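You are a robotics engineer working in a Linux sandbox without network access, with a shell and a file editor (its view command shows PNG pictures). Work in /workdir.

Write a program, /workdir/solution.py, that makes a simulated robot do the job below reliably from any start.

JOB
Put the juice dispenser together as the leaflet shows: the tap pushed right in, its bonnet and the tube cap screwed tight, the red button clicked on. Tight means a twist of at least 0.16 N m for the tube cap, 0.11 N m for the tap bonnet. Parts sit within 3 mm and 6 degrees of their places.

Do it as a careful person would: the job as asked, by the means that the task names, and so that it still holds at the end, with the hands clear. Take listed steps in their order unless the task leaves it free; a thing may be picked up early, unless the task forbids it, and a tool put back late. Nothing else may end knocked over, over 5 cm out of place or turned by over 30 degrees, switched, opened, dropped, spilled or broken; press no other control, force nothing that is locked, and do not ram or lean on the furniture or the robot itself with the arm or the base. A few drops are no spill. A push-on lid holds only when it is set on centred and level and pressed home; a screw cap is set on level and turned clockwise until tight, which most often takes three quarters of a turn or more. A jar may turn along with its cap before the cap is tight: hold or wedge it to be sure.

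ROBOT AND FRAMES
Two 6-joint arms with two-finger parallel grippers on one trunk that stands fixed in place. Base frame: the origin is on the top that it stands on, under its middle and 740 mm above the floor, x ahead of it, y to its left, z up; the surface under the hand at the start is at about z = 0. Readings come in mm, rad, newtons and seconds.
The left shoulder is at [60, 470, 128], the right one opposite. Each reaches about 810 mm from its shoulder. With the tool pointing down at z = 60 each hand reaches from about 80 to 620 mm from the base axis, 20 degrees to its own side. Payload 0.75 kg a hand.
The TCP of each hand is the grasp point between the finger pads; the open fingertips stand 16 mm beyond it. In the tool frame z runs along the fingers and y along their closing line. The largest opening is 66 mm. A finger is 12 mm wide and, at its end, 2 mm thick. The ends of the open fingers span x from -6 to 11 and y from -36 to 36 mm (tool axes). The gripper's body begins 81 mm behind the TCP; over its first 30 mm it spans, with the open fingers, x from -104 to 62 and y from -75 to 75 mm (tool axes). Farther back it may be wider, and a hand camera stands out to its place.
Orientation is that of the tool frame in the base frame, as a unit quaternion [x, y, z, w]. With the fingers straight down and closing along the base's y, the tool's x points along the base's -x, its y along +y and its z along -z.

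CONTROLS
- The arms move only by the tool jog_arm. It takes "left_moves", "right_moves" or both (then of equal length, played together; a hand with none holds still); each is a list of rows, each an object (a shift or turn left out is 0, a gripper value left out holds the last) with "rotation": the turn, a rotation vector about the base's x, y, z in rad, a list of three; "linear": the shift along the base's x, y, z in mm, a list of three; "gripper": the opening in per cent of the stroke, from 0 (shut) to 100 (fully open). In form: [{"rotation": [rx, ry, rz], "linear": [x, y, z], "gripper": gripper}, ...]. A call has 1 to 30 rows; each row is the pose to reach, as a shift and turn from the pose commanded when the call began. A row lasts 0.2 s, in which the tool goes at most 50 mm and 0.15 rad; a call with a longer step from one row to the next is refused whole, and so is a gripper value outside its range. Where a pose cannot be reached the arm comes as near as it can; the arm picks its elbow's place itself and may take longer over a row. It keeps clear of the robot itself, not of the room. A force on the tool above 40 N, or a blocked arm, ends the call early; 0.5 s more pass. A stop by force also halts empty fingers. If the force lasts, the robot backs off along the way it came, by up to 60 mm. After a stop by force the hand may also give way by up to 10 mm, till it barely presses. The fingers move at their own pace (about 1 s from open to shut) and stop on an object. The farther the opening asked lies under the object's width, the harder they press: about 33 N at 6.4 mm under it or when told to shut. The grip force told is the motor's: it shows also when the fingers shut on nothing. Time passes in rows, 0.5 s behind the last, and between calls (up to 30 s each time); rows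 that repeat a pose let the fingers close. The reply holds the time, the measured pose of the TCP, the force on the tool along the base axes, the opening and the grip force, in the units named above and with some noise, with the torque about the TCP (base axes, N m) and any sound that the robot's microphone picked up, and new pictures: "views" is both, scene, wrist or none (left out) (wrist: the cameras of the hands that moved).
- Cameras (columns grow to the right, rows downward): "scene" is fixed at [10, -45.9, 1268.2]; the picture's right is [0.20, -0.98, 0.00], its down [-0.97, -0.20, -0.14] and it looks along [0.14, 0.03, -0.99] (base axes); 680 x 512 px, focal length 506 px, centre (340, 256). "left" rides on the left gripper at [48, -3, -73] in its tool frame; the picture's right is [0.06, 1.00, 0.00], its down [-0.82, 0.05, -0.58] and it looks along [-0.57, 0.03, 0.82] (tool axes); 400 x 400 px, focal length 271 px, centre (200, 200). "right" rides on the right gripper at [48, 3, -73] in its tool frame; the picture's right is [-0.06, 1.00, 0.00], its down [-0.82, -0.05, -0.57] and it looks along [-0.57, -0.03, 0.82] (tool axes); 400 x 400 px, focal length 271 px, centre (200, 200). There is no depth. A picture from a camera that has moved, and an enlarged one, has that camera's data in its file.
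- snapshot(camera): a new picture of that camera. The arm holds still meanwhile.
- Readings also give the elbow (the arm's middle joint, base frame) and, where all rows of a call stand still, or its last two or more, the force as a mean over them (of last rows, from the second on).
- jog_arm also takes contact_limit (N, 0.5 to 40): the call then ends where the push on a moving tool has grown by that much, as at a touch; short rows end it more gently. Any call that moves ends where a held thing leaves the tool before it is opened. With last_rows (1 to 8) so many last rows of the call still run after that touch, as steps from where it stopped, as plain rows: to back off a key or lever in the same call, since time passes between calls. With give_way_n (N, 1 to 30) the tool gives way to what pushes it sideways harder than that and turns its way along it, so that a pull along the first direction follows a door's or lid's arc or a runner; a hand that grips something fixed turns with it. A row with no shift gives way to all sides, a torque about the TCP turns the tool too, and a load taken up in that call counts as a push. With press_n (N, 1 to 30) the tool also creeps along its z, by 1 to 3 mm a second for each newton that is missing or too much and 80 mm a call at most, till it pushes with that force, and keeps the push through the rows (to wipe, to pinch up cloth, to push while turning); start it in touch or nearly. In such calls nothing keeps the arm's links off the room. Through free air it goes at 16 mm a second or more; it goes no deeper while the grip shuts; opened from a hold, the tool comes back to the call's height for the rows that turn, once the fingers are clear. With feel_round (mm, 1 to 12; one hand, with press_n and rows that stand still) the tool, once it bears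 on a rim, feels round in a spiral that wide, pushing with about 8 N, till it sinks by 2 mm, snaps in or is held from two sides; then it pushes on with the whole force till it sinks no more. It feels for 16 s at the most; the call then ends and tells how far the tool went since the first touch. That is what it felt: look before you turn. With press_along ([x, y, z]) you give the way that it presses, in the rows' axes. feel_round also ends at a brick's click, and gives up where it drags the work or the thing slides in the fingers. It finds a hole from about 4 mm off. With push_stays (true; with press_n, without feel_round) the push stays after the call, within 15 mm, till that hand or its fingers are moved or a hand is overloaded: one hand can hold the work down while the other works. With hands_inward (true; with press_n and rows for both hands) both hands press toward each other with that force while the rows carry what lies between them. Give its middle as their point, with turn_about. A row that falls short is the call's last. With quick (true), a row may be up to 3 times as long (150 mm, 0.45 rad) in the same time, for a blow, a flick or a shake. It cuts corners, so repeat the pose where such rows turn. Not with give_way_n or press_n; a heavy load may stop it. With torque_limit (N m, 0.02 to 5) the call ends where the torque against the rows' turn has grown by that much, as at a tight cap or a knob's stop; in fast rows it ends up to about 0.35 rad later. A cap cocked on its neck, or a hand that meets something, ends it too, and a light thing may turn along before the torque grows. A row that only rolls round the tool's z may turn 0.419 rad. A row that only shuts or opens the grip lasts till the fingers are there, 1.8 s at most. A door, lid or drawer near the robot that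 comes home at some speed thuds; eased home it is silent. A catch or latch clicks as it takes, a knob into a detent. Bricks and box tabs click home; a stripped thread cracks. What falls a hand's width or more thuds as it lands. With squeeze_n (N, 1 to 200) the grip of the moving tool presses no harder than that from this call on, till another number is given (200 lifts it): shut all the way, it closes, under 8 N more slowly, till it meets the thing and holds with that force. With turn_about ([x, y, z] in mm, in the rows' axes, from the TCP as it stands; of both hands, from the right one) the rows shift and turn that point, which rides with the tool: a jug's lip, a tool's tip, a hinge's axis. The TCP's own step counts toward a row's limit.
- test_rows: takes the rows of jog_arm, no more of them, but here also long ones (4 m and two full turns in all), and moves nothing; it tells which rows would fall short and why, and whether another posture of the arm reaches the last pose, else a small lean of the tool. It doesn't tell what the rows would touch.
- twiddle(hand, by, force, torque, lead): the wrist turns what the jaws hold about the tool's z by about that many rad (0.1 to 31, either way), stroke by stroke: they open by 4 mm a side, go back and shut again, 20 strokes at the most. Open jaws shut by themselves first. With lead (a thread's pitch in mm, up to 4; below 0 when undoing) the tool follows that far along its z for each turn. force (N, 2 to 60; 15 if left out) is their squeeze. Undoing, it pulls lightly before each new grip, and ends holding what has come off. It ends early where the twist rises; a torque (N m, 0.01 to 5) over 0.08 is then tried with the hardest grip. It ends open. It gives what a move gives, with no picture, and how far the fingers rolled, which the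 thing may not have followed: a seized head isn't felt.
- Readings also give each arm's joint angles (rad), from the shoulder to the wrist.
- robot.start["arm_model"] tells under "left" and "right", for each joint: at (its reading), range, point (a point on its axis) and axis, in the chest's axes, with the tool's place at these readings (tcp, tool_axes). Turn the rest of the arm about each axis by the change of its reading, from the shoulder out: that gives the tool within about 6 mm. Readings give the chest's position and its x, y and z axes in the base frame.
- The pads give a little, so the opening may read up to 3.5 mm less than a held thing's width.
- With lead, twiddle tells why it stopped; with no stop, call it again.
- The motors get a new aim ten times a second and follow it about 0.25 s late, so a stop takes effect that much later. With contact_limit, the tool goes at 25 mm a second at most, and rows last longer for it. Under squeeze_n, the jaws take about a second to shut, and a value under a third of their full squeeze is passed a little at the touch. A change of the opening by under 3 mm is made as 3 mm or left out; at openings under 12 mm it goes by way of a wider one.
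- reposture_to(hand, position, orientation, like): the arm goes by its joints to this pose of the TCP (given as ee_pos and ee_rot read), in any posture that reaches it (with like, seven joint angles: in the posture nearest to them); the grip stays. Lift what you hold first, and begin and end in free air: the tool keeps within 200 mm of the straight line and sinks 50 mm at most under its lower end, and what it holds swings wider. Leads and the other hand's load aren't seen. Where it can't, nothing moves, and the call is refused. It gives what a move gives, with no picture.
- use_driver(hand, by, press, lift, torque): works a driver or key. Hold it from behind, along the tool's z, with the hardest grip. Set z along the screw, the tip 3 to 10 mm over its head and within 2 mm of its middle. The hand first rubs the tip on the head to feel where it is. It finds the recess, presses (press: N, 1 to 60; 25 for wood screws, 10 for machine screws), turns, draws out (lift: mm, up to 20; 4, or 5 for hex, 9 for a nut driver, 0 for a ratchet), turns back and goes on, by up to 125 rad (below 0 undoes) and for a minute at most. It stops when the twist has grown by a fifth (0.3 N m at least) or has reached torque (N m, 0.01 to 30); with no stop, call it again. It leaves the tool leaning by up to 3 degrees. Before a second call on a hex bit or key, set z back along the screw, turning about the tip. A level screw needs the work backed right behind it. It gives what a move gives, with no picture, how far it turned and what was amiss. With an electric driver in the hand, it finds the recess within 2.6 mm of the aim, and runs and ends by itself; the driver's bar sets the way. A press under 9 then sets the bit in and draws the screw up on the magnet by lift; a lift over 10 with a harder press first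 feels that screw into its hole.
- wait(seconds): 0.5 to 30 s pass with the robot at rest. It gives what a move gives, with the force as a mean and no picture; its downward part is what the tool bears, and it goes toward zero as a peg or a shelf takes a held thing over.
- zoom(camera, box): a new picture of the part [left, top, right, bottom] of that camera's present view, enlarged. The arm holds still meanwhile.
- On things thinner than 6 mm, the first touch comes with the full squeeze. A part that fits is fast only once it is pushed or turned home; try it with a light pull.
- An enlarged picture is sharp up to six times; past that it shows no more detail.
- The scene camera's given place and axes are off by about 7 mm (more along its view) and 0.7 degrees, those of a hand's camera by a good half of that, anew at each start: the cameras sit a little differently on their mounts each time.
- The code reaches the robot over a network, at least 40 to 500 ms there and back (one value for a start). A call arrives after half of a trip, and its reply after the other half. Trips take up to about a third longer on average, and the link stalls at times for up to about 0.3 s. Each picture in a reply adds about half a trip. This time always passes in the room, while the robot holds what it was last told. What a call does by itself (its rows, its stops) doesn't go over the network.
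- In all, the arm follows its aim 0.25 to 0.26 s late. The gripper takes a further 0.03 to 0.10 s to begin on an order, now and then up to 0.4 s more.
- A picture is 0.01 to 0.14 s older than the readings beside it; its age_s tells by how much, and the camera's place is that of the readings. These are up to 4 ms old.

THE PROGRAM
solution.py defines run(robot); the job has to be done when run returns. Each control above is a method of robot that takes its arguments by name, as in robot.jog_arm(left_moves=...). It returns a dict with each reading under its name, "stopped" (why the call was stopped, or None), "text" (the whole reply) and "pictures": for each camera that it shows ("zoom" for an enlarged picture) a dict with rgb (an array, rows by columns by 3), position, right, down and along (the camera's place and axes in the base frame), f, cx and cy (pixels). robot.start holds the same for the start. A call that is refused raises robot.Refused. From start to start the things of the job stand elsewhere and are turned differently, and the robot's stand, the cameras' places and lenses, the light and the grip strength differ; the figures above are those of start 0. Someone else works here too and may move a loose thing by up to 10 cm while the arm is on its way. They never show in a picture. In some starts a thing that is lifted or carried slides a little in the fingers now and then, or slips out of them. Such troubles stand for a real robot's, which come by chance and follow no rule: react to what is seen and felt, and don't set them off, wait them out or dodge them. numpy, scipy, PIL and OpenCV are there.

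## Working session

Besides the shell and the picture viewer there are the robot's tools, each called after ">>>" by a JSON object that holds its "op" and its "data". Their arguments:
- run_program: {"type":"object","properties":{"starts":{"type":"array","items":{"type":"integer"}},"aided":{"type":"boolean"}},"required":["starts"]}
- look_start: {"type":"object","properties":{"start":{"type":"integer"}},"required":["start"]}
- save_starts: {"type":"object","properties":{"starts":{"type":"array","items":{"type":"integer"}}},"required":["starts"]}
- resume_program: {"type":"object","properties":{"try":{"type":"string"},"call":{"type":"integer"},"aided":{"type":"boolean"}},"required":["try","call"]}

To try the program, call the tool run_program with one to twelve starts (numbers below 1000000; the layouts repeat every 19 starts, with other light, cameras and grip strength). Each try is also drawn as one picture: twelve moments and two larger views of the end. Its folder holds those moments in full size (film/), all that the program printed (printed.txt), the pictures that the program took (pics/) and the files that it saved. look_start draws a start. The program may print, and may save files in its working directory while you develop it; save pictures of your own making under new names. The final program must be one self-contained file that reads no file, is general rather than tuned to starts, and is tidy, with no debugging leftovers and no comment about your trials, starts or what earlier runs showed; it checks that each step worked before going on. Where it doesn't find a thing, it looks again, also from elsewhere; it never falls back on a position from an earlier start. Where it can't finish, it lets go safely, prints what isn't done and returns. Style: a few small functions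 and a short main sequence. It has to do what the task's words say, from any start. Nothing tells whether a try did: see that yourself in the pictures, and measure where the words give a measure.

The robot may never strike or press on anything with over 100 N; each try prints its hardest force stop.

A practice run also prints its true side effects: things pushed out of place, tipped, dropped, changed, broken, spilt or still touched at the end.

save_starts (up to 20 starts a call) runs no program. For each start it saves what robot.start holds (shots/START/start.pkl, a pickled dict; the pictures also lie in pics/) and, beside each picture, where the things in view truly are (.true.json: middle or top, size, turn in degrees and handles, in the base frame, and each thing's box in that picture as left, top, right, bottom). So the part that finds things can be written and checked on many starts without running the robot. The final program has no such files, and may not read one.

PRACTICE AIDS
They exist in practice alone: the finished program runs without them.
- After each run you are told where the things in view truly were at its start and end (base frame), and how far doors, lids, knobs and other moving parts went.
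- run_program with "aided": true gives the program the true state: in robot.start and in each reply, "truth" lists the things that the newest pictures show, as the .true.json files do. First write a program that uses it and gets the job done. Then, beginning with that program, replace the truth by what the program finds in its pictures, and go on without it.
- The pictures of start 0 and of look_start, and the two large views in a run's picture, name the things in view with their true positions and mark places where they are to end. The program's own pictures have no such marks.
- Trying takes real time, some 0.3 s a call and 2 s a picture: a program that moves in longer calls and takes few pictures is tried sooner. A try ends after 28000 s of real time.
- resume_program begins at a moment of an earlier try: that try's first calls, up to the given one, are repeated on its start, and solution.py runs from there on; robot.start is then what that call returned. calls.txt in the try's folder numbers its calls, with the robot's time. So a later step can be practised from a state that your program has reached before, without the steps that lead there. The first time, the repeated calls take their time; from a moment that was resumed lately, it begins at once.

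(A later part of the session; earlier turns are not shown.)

```bash
cd /workdir; ls; ls src dev; wc -l src/*.py dev/*.py; cat src/a_geometry.py src/b_parts.py
```

```text
dev
pics
runs
shots
solution.py
src
start0
tool_a.py
tool_layouts.py
dev:
__pycache__
build.py
dbg.py
dims.py
ex.py
fits.py
kin.py
lib0.py
meas.py
plot.py
self1.py
self2.py
sheet.py
showlog.py
sol.py
t1.py
t2.pkl
t2.py
t3.pkl
t3.py
t4.py
t5.py
t6.py
t7.py
vis0.py

src:
a_geometry.py
b_parts.py
c_vision.py
d_robot.py
e_handling.py
   255 src/a_geometry.py
    38 src/b_parts.py
   236 src/c_vision.py
   308 src/d_robot.py
   121 src/e_handling.py
     2 dev/build.py
    91 dev/dbg.py
    15 dev/dims.py
    58 dev/ex.py
    12 dev/fits.py
    21 dev/kin.py
    92 dev/lib0.py
    32 dev/meas.py
    18 dev/plot.py
    25 dev/self1.py
    12 dev/self2.py
    15 dev/sheet.py
    11 dev/showlog.py
   958 dev/sol.py
    16 dev/t1.py
    18 dev/t2.py
    21 dev/t3.py
    33 dev/t4.py
    34 dev/t5.py
    61 dev/t6.py
    22 dev/t7.py
   164 dev/vis0.py
  2689 total
"""Assemble the juice dispenser in the order of its leaflet.

Lengths are in mm and angles in rad. Poses are 4x4 matrices in the base frame.
Things are located by fitting edge models to pictures; the same fits calibrate
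the arms and the cameras while the job goes on.
"""
import cv2
import numpy as np
from scipy.sparse.csgraph import dijkstra
from scipy.spatial.transform import Rotation

PI = np.pi
X, Y, Z = range(3)


class Trouble(Exception):
    """A step did not work."""


# ---------------------------------------------------------------- poses

def shift(x=0.0, y=0.0, z=0.0):
    pose = np.eye(4)
    pose[:3, 3] = x, y, z
    return pose


def turn(axis, angle):
    """Rotation about a coordinate axis; an array of angles gives an array of poses."""
    i, j = (axis + 1) % 3, (axis + 2) % 3
    pose = np.tile(np.eye(4), np.shape(angle) + (1, 1))
    pose[..., i, i] = pose[..., j, j] = np.cos(angle)
    pose[..., j, i] = np.sin(angle)
    pose[..., i, j] = -np.sin(angle)
    return pose


inv = np.linalg.inv
norm = np.linalg.norm


def apply(pose, points):
    return points @ np.swapaxes(pose[..., :3, :3], -1, -2) + (pose[..., None, :3, 3] if pose.ndim > 2 else pose[:3, 3])


def to_vector(pose):
    """Shift and rotation vector of a pose."""
    return np.r_[pose[:3, 3], Rotation.from_matrix(pose[:3, :3]).as_rotvec()]


def to_pose(vector):
    pose = shift(*vector[:3])
    pose[:3, :3] = Rotation.from_rotvec(vector[3:]).as_matrix()
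    return pose


def nudged(pose, motion):
    """The pose shifted along the base's axes and turned about them at its own origin."""
    return shift(*pose[:3, 3]) @ to_pose(motion) @ shift(*-pose[:3, 3]) @ pose


def adjoint(pose):
    """Carries a small motion from the frame of the pose to its parent frame."""
    rotation = pose[:3, :3]
    return np.block([[rotation, np.cross(pose[:3, 3], rotation.T).T], [np.zeros((3, 3)), rotation]])


def apart(a, b):
    """Distance and angle between two poses."""
    offset = to_vector(inv(a) @ b)
    return norm(offset[:3]), norm(offset[3:])


def between(a, b, length, angle):
    """Poses on the straight way from a to b, ending with b, no farther apart than given."""
    motion = to_vector(inv(a) @ b)
    count = int(max(norm(motion[:3]) / length, norm(motion[3:]) / angle)) + 1
    return [a @ to_pose(motion * (k + 1) / count) for k in range(count)]


def heading(pose):
    return np.arctan2(pose[1, 0], pose[0, 0])


def circle(count):
    return np.arange(count) * 2 * PI / count


# ---------------------------------------------------------------- arm kinematics

SHOULDER = {1: np.array([60, 470, 128.0]), -1: np.array([60, -470, 128.0])}
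UPPER_ARM, FOREARM, HAND = (59.55, 0, 300), 300, 199.7
AXES = (Z, Y, Y, Z, Y, Z)
LOWEST = np.array([-2.9, -1.7, 0.45, -2.9, 0.2, -2.95])
HIGHEST = np.array([2.9, 1.17, 2.9, 2.9, 2.1, 2.95])


def chain(side, q):
    """Frames of the six joints and of the tool; side is 1 for the left arm, -1 for the right."""
    links = (0, 0, 0), UPPER_ARM, (0, 0, FOREARM), (0, 0, 0), (0, 0, 0), (0, 0, HAND)
    pose, frames = shift(*SHOULDER[side]), []
    for j, axis in enumerate(AXES):
        frames.append(pose @ turn(axis, q[..., j] * (-side if axis == Z else 1)))
        pose = frames[-1] @ shift(*links[j])
    return frames + [pose]


def joints_for(side, pose):
    """Inverse kinematics, not a number where the pose is out of reach."""
    wrist = pose[..., :3, 3] - HAND * pose[..., :3, 2] - SHOULDER[side]
    x, y, z = np.moveaxis(wrist, -1, 0)
    upper, bend = norm(UPPER_ARM), np.arctan2(UPPER_ARM[0], UPPER_ARM[2])
    with np.errstate(invalid='ignore'):
        elbow = np.arccos((x * x + y * y + z * z - upper ** 2 - FOREARM ** 2) / (2 * upper * FOREARM))
    waist = np.arctan2(y, x)
    lean = np.arctan2(np.hypot(x, y), z) - np.arctan2(FOREARM * np.sin(elbow), upper + FOREARM * np.cos(elbow))
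    rest = turn(Y, -lean - elbow) @ turn(Z, -waist) @ pose
    return np.stack([-side * waist, lean - bend, elbow + bend,
                     -side * np.arctan2(rest[..., 1, 2], rest[..., 0, 2]),
                     np.arccos(np.clip(rest[..., 2, 2], -1, 1)),
                     -side * np.arctan2(rest[..., 2, 1], -rest[..., 2, 0])], -1)


def slack(q):
    """How far the joints stay from their limits; negative where they cannot be used."""
    return np.nan_to_num(np.minimum(q - LOWEST, HIGHEST - q), nan=-1.0).min(-1)


# ---------------------------------------------------------------- shapes

class Box:
    """A solid block standing on its centre point; drawn tells which of its edges show."""

    def __init__(self, size, place=np.eye(4), drawn='all'):
        self.half = np.array(size, float) / 2
        self.place, self.drawn, self.solid, self.opaque = place @ shift(z=self.half[Z]), drawn, True, True

    def edges(self, eye, step):
        points, ways = [], []
        for axis in range(3):
            count = max(1, round(2 * self.half[axis] / step))
            for u, v in (-1, -1), (-1, 1), (1, -1), (1, 1):
                edge = np.zeros((count, 3))
                edge[:, axis] = ((np.arange(count) + 0.5) / count * 2 - 1) * 0.95
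                edge[:, (axis + 1) % 3], edge[:, (axis + 2) % 3] = u, v
                if self.drawn == 'all' or edge[0, Z] > -1:
                    points.append(edge * self.half)
                    ways.append(np.tile(np.eye(3)[axis], (count, 1)))
        return np.vstack(points), np.vstack(ways)

    def hides(self, eye, rays, grow):
        with np.errstate(all='ignore'):
            a, b = (-self.half - grow - eye) / rays, (self.half + grow - eye) / rays
        return np.maximum(np.minimum(a, b).max(1), 0) < np.minimum(np.maximum(a, b).min(1), 1)

    def distance(self, points):
        beyond = np.abs(points) - self.half
        return norm(np.maximum(beyond, 0), axis=-1) + np.minimum(beyond.max(-1), 0)


class Tube:
    """A cylinder along z from bottom to top, hollow if it has a bore."""

    def __init__(self, radius, bottom, top, bore=0, place=np.eye(4), drawn='all', opaque=True):
        self.radius, self.bottom, self.top, self.bore = radius, bottom, top, bore
        self.place, self.drawn, self.solid, self.opaque = place, drawn, True, opaque

    def edges(self, eye, step):
        points, ways = [], []
        for radius in filter(None, (self.radius, self.bore)):
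            a = circle(max(12, int(2 * PI * radius / step)))
            for z in {'all': (self.bottom, self.top), 'top': (self.top,), 'sides': ()}[self.drawn]:
                points.append(np.c_[radius * np.cos(a), radius * np.sin(a), 0 * a + z])
                ways.append(np.c_[-np.sin(a), np.cos(a), 0 * a])
        count = max(1, int((self.top - self.bottom) / step))
        z = self.bottom + (np.arange(count) + 0.5) / count * (self.top - self.bottom)
        for sign in -1, 1:
            a = np.arctan2(eye[Y], eye[X]) + sign * np.arccos(self.radius / max(norm(eye[:2]), self.radius))
            points.append(np.c_[0 * z + self.radius * np.cos(a), 0 * z + self.radius * np.sin(a), z])
            ways.append(np.tile([0, 0, 1.0], (count, 1)))
            if norm(eye[:2]) < self.radius + 2:
                points[-1], ways[-1] = points[-1][:0], ways[-1][:0]
        return np.vstack(points), np.vstack(ways)

    def hides(self, eye, rays, grow):
        def within(radius):
            a, b = (rays[:, :2] ** 2).sum(1) + 1e-12, rays[:, :2] @ eye[:2]
            root = np.sqrt(np.maximum(b * b - a * (eye[:2] @ eye[:2] - radius ** 2), 0))
            return (-b - root) / a, (-b + root) / a
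        with np.errstate(all='ignore'):
            u, v = (self.bottom - grow - eye[Z]) / rays[:, Z], (self.top + grow - eye[Z]) / rays[:, Z]
        enter, leave = within(self.radius + grow)
        enter = np.maximum(np.maximum(enter, np.minimum(u, v)), 0)
        leave = np.minimum(np.minimum(leave, np.maximum(u, v)), 1)
        first, last = within(max(self.bore - grow, 0))
        return (enter < leave) & ((enter < first) | (leave > last))

    def distance(self, points):
        r, z = norm(points[..., :2], axis=-1), points[..., Z]
        sideways = np.maximum(r - self.radius, self.bore - r) if self.bore else r - self.radius
        along = np.maximum(z - self.top, self.bottom - z)
        return np.hypot(np.maximum(sideways, 0), np.maximum(along, 0)) + np.minimum(np.maximum(sideways, along), 0)


class Line:
    """Visible edges through the given corners, without a body; dark says that their left side is the darker."""

    def __init__(self, corners, dark=False):
        self.corners, self.dark = np.array(corners, float), dark
        self.place, self.drawn, self.solid, self.opaque = np.eye(4), 'all', False, False

    def edges(self, eye, step):
        points, ways = [], []
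        for a, b in zip(self.corners, self.corners[1:]):
            count = max(1, round(norm(b - a) / step))
            points.append(a + (np.arange(count)[:, None] + 0.5) / count * (b - a))
            ways.append(np.tile((b - a) / norm(b - a), (count, 1)))
        return np.vstack(points), np.vstack(ways)


def rectangle(width, depth, z, x=0.0, y=0.0, dark=False):
    return Line([(x + u * width / 2, y + v * depth / 2, z) for u, v in ((-1, -1), (1, -1), (1, 1), (-1, 1), (-1, -1))], dark)


def ring(radius, z, dark=False):
    return Line([(radius * np.cos(a), radius * np.sin(a), z) for a in np.linspace(0, 2 * PI, 13 + int(2 * radius))], dark)


def hidden(model, eye, points, grow=-0.15):
    """Which points the model hides from the eye, all in the model's frame."""
    result = np.zeros(len(points), bool)
    for shape in model:
        if shape.opaque:
            into = inv(shape.place)
            origin = apply(into, eye)
            result |= shape.hides(origin, apply(into, points) - origin, grow)
    return result


def outline(model, eye, step):
    """Points on the edges that the eye sees, the directions of these edges, and which have a dark side."""
    points, ways, dark = [], [], []
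    for shape in model:
        if shape.drawn:
            p, w = shape.edges(apply(inv(shape.place), eye), step)
            points.append(apply(shape.place, p))
            ways.append(w @ shape.place[:3, :3].T)
            dark += [getattr(shape, 'dark', False)] * len(p)
    points, ways = np.vstack(points), np.vstack(ways)
    seen = ~hidden(model, eye, points)
    return points[seen], ways[seen], np.array(dark)[seen]


def distance(model, pose, points):
    return np.min([s.distance(apply(inv(pose @ s.place), points)) for s in model if s.solid], axis=0)


# ---------------------------------------------------------------- the parts
# A part's origin is the middle of its foot. The stand's lies under its column and
# the tap's where its two axes cross. The front of stand, tank and tap is their -y.

ALONG_Y = turn(X, -PI / 2)
HEXAGON = [np.array([np.cos(a), 0, np.sin(a)]) for a in np.arange(7) * PI / 3 + PI / 6]
SPIGOT_HEIGHT, TAP_OUT = 22.0, 121.5
MODELS = {
    'stand': [Box((148, 236, 10), shift(y=-44.3), 'top'), Tube(71, 10, 112), Tube(71, 112, 147, 67, drawn='top'),
              ring(66.9, 112.1), rectangle(93, 57, 10, y=-TAP_OUT)]
    + [Box((21.2, 16.2, 23), shift(x, y, 112)) for x in (-28.9, 28.9) for y in (-37.4, 37.4)]
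    + [Box((10.8, 43, 23), shift(x, 0, 112)) for x in (-54.1, 54.1)],
    'pan': [Box((90, 56, 3), drawn=None), rectangle(90, 56, 15.5), rectangle(85, 51, 15.5)]
    + [Box((90, 2.5, 15), shift(y=y), None) for y in (-26.7, 26.7)]
    + [Box((2.5, 56, 15), shift(x=x), None) for x in (-43.7, 43.7)],
    'grid': [Box((80, 46, 21), drawn='top')] + [rectangle(4.2, 35, 21, x, dark=True) for x in range(-32, 33, 8)],
    'block': [Box((95, 56, 21), drawn='top')],
    'tank': [Tube(65, 0, 120, 62, drawn='top', opaque=False), Tube(65, 0, 3, opaque=False),
             Tube(25.3, 3, 21, 21.1, drawn='top', opaque=False),
             Tube(12.9, -87.3, -63, place=shift(z=SPIGOT_HEIGHT) @ ALONG_Y),
             Line([9.9 * c + (0, -87.4, SPIGOT_HEIGHT) for c in HEXAGON], dark=True)],
    'tap': [Tube(12, -16, 22.5), ring(8.3, 23), Tube(5.8, -32, -16), Tube(9.5, 8, 29, place=ALONG_Y), Tube(12.3, 29, 34, place=ALONG_Y),
            Tube(8, 34, 55, place=ALONG_Y, drawn=None), Line([9.3 * c + (0, 54.5, 0) for c in HEXAGON])]
    + [Line([9.3 * c + (0, y, 0) for y in (35, 54)]) for c in HEXAGON[:6]],
    'plunger': [Tube(6.1, 0, 24), Tube(3.5, 24, 49.4), ring(2.8, 50.2)],
    'bonnet': [Tube(16.2, 0, 15.3), ring(4.3, 16)],
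    'button': [Tube(11, 0, 13), Tube(8, 13, 16, drawn='top')],
    'tube': [Tube(20, 0, 120, 18.3)],
    'cap': [Tube(24.15, 0, 15.8)],
    'lid': [Tube(67, 7.8, 10), Tube(45, 0, 18, drawn=None), Tube(20, 18, 28, drawn=None, opaque=False), Tube(12.7, 32.5, 46.2)],
    'holder': [Box((110, 80, 22), drawn='top'), Tube(6.6, 21, 22.05, place=shift(-30, -21), drawn='top'),
               Box((20, 8, 7), shift(-28, 27, 22), None)],
    'leaflet': [Box((420, 193, 100)), Box((420, 130, 180), shift(y=31)), Box((420, 70, 265), shift(y=61))],
    'pole': [Tube(50, 0, 60), Tube(25, 0, 1300)],
}
CLARITY = {'tank': 0.45}
```

```bash
cd /workdir; cat src/c_vision.py
```

```text
# ---------------------------------------------------------------- pictures

class View:
    """A picture with its camera data. Hand pictures know the arm's joints and mask its fingers."""

    def __init__(self, picture, arm=None):
        self.rgb, self.f = picture['rgb'], picture['f']
        self.centre = np.array([picture['cx'], picture['cy']]) - 0.5
        self.size = np.array(self.rgb.shape[1::-1])
        self.image = cv2.GaussianBlur(16 * np.sqrt(self.rgb.astype(np.float32) + 8), (0, 0), 0.7)
        u, _, v = np.linalg.svd(np.c_[picture['right'], picture['down'], picture['along']])
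        self.mount = shift(*picture['position'])
        self.mount[:3, :3] = u @ v
        self.arm, self.blockers, self.maps = arm, [], None
        self.mask = np.zeros(self.rgb.shape[:2], np.uint8)
        if arm:
            self.q, self.mount = arm.q, inv(arm.reading) @ self.mount

    def pixels(self, points):
        return self.centre + self.f * points[..., :2] / np.maximum(points[..., 2:], 1)

    def rays(self, pixels):
        return np.concatenate([(pixels - self.centre) / self.f, np.ones_like(pixels[..., :1])], -1)

    def cover(self, points):
        """Masks the convex body with these corners, given in the camera's frame."""
        corners = np.clip(self.pixels(points), -1e4, 1e4).astype(np.int32)
        cv2.fillConvexPoly(self.mask, cv2.convexHull(corners), 1)

    def shows(self, points):
        """Which points, in the camera's frame, are in the picture and behind nothing known."""
        uv = self.pixels(points)
        ok = (points[:, Z] > 10) & (uv > 2).all(1) & (uv < self.size - 3).all(1)
        ok[ok] = self.mask[uv[ok, 1].astype(int), uv[ok, 0].astype(int)] == 0
        for model, pose in self.blockers:
            into = inv(pose)
            ok[ok] = ~hidden(model, into[:3, 3], apply(into, points[ok]), 0.3)
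        return ok

    def project(self, model, pose, spacing=4):
        """A model's edge points that show: in its own frame, in the camera's and in the picture, with their normals."""
        own, ways, dark = outline(model, inv(pose)[:3, 3], spacing * max(norm(pose[:3, 3]), 60) / self.f)
        points = apply(pose, own)
        uv, ok = self.pixels(points), self.shows(points)
        along = self.pixels(points + 0.1 * ways @ pose[:3, :3].T) - uv
        normals = along[:, ::-1] * (-1, 1) / (norm(along, axis=1, keepdims=True) + 1e-12)
        return own[ok], points[ok], uv[ok], normals[ok], dark[ok]

    def sample(self, uv):
        uv = uv.astype(np.float32)
        return cv2.remap(self.image, uv[..., 0], uv[..., 1], cv2.INTER_LINEAR, borderMode=cv2.BORDER_REPLICATE)

    def nearest_edges(self, uv, normals, dark, reach):
        """For each point the offset to the likeliest edge along its normal, and a weight."""
        steps = np.arange(-reach - 1, reach + 1.01, 0.5)
        across = uv[:, None] + steps[:, None] * normals[:, None]
        along = normals[:, None, ::-1] * (1, -1)
        profile = np.mean([self.sample(across + k * along) for k in (-1.5, 0, 1.5)], axis=0)
        rise = profile[:, 2:] - profile[:, :-2]
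        slope = norm(rise, axis=2) * ~(dark[:, None] & (rise.sum(2) < 0))
        before, here, after = slope[:, :-2], slope[:, 1:-1], slope[:, 2:]
        merit = ((here >= before) & (here > after)) * here / (here + 12) * np.exp(-1.4 * (steps[2:-2] / reach) ** 2)
        best = np.arange(len(uv)), merit.argmax(1)
        a, b, c = before[best], here[best], after[best]
        offset = steps[2:-2][best[1]] + 0.5 * np.clip(0.5 * (a - c) / np.minimum(a - 2 * b + c, -1e-6), -0.5, 0.5)
        return offset, (merit[best] > 0) * b * b / (b * b + 36)


def edge_maps(image, blur):
    """How clearly each pixel lies on an edge whose normal has one of eight directions."""
    gx, gy = cv2.Sobel(image, cv2.CV_32F, 1, 0) / 8, cv2.Sobel(image, cv2.CV_32F, 0, 1) / 8
    xx, xy, yy = (gx * gx).sum(2), (gx * gy).sum(2), (gy * gy).sum(2)
    maps = []
    for a in circle(16)[:8]:
        energy = np.float32(np.cos(a) ** 2 * xx + np.sin(2 * a) * xy + np.sin(a) ** 2 * yy)
        clear = (energy / (xx + yy + 1e-3)) ** 4 * energy / (energy + 50)
        maps.append(cv2.GaussianBlur(cv2.dilate(clear, np.ones((3, 3))), (0, 0), blur))
    return maps


def direction_bins(normals):
    return np.round(np.arctan2(normals[:, 1], normals[:, 0]) * 8 / PI).astype(int) % 8


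def peaks(scores, count, spacing):
    scores = scores.copy()
    for _ in range(count):
        v, u = np.unravel_index(scores.argmax(), scores.shape)
        yield u, v, scores[v, u]
        scores[max(0, v - spacing):v + spacing + 1, max(0, u - spacing):u + spacing + 1] = -np.inf


def likely_shifts(view, model, pose, radius):
    """The picture shifts within the radius at which the model's outline matches best."""
    _, _, uv, normals, _ = view.project(model, pose, 6)
    if view.maps is None:
        view.maps = [np.where(view.mask, 0.15, m) for m in edge_maps(view.image, 1.5)]
    maps = [np.pad(m, radius, constant_values=0.15) for m in view.maps]
    scores = np.zeros((2 * radius + 1, 2 * radius + 1))
    for (u, v), k in zip(np.round(uv).astype(int), direction_bins(normals)):
        scores += maps[k][v:v + 2 * radius + 1, u:u + 2 * radius + 1]
    return [np.array([u, v]) - radius for u, v, _ in peaks(scores, 3, 4)]


SIZE_ERROR = 0.2


class Fit:
    """A model's pose in the camera's frame, refined on the picture's edges from an uncertain guess."""

    def __init__(self, view, model, guess, covariance, reach, jump=None):
        self.pose, self.score, self.count, self.settled = guess, 0.0, 0, False
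        prior = inv(covariance)
        for radius in [r for r in (12, 9, 7, 5, 4, 3) if r <= reach] + [2.5, 2, 1.5]:
            own, points, uv, normals, dark = view.project(model, self.pose)
            if len(uv) < 10:
                return
            slope = np.c_[normals, -(normals * points[:, :2]).sum(1) / points[:, Z]] * view.f / points[:, Z:]
            slope = slope @ self.pose[:3, :3]
            jacobian = np.c_[slope, np.cross(own, slope)]
            if jump is None:
                offset, weight = view.nearest_edges(uv, normals, dark, radius)
            else:
                offset, weight, jump = normals @ jump, np.full(len(uv), 0.03), None
            misfit = offset * (weight[0] != 0.03)
            depth = np.r_[own.mean(0) - inv(self.pose)[:3, 3], 0, 0, 0] * SIZE_ERROR / norm(own.std(0))
            for _ in range(4):
                weighted = jacobian.T * (weight / (1 + (misfit / (0.4 * radius)) ** 2) ** 2)
                damped = np.linalg.solve(np.eye(6) + weighted @ jacobian @ np.outer(depth, depth), weighted)
                information, pull = damped @ jacobian, damped @ offset
                step = np.linalg.solve(information + prior, pull - prior @ to_vector(inv(guess) @ self.pose))
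                misfit = offset - jacobian @ step
            self.pose = self.pose @ to_pose(step)
        self.information, self.pull = information, pull - information @ step
        self.count, self.score = len(uv), float(np.mean(weight * np.exp(-misfit ** 2)))
        error = to_vector(inv(guess) @ self.pose)
        self.surprise = float(np.sqrt(error @ prior @ error))


def best_fit(view, model, guess, covariance):
    """Fits the model, searching as widely as the covariance of the guess calls for."""
    spread = guess[:3, :3] @ covariance[:3, :3] @ guess[:3, :3].T
    radius = int(3 * np.sqrt(spread[X, X] + spread[Y, Y]) * view.f / max(guess[Z, 3], 50))
    fits = [Fit(view, model, guess, covariance, radius)]
    if radius > 5:
        fits += [Fit(view, model, guess, covariance, radius / 3 + 3, jump)
                 for jump in likely_shifts(view, model, guess, min(radius, 90))]
    return max(fits, key=lambda fit: fit.score and fit.score - 0.002 * fit.surprise ** 2)


# ---------------------------------------------------------------- calibration

def spread(sideways, up, tilt, yaw):
    """Covariance of a pose in its own frame."""
    return np.diag(np.square([sideways, sideways, up, tilt, tilt, yaw]))


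class Survey:
    """Least squares over all sightings for joint offsets, camera mounts and resting things.

    The unknowns are six joint offsets and six mount errors for each arm, six errors
    of the scene camera, and six more for each place at which a thing has rested.
    """
    ARM = [0.02, 0.02, 0.02, 0.06, 0.05, 0.01] + [4] * 3 + [0.007] * 3
    SIGMA = np.array(2 * ARM + [7, 7, 12] + [0.012] * 3)
    CAMERA_NOISE, MODEL_NOISE = spread(0.5, 0.5, 0.002, 0.002), spread(0.2, 0.5, 0.004, 0.003)

    def __init__(self):
        self.errors, self.covariance = np.zeros(30), np.diag(self.SIGMA ** 2)
        self.places, self.priors, self.sightings = [], [], []

    def offsets(self, side):
        return self.errors[6 - 6 * side:][:6]

    def mount(self, view):
        return view.mount @ to_pose(self.errors[12 - 6 * view.arm.side if view.arm else 24:][:6])

    def camera(self, view):
        """The camera's pose, and how it moves with the thirty calibration errors."""
        jacobian = np.zeros((6, 30))
        if not view.arm:
            jacobian[:, 24:] = np.eye(6)
            return self.mount(view), jacobian
        side, first = view.arm.side, 6 - 6 * view.arm.side
        frames = chain(side, view.q + self.offsets(side))
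        pose = frames[-1] @ self.mount(view)
        for j, axis in enumerate(AXES):
            jacobian[:, first + j] = adjoint(inv(pose) @ frames[j])[:, 3 + axis] * (-side if axis == Z else 1)
        jacobian[:, first + 6:first + 12] = np.eye(6)
        return pose, jacobian

    def add_place(self, pose, covariance):
        self.places.append(pose)
        self.priors.append((pose, inv(covariance)))
        self.covariance = np.pad(self.covariance, (0, 6))
        self.covariance[-6:, -6:] = covariance
        return len(self.places) - 1

    def linearise(self, view, place):
        """A place as the camera should see it, its unknowns, its Jacobian and the noise left over."""
        camera, jacobian = self.camera(view)
        pose = inv(camera) @ self.places[place]
        carry = adjoint(inv(pose))
        unknowns = np.r_[0:30, 30 + 6 * place:36 + 6 * place]
        noise = carry @ self.CAMERA_NOISE @ carry.T + self.MODEL_NOISE
        return pose, unknowns, np.c_[-carry @ jacobian, np.eye(6)], noise

    def predict(self, view, place):
        pose, unknowns, jacobian, noise = self.linearise(view, place)
        return pose, jacobian @ self.covariance[np.ix_(unknowns, unknowns)] @ jacobian.T + noise

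    def add(self, view, place, fit):
        self.sightings.append((view, place, fit))

    def solve(self):
        for _ in range(2):
            size = len(self.covariance)
            normal, pull = np.zeros((size, size)), np.zeros(size)
            normal[:30, :30], pull[:30] = np.diag(self.SIGMA ** -2), -self.errors / self.SIGMA ** 2
            for k, (pose, weight) in enumerate(self.priors):
                own = slice(30 + 6 * k, 36 + 6 * k)
                normal[own, own], pull[own] = weight, -weight @ to_vector(inv(pose) @ self.places[k])
            for view, place, fit in self.sightings:
                pose, unknowns, jacobian, noise = self.linearise(view, place)
                damp = inv(np.eye(6) + fit.information @ noise)
                weight, error = damp @ fit.information, to_vector(inv(pose) @ fit.pose)
                trust = 1 / (1 + error @ weight @ error / 15) if fit.settled else 1
                normal[np.ix_(unknowns, unknowns)] += trust * jacobian.T @ weight @ jacobian
                pull[unknowns] += trust * jacobian.T @ (weight @ error + damp @ fit.pull)
                fit.settled = True
            self.covariance = inv(normal)
            step = self.covariance @ pull
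            self.errors += step[:30]
            self.places = [pose @ to_pose(d) for pose, d in zip(self.places, step[30:].reshape(-1, 6))]
```

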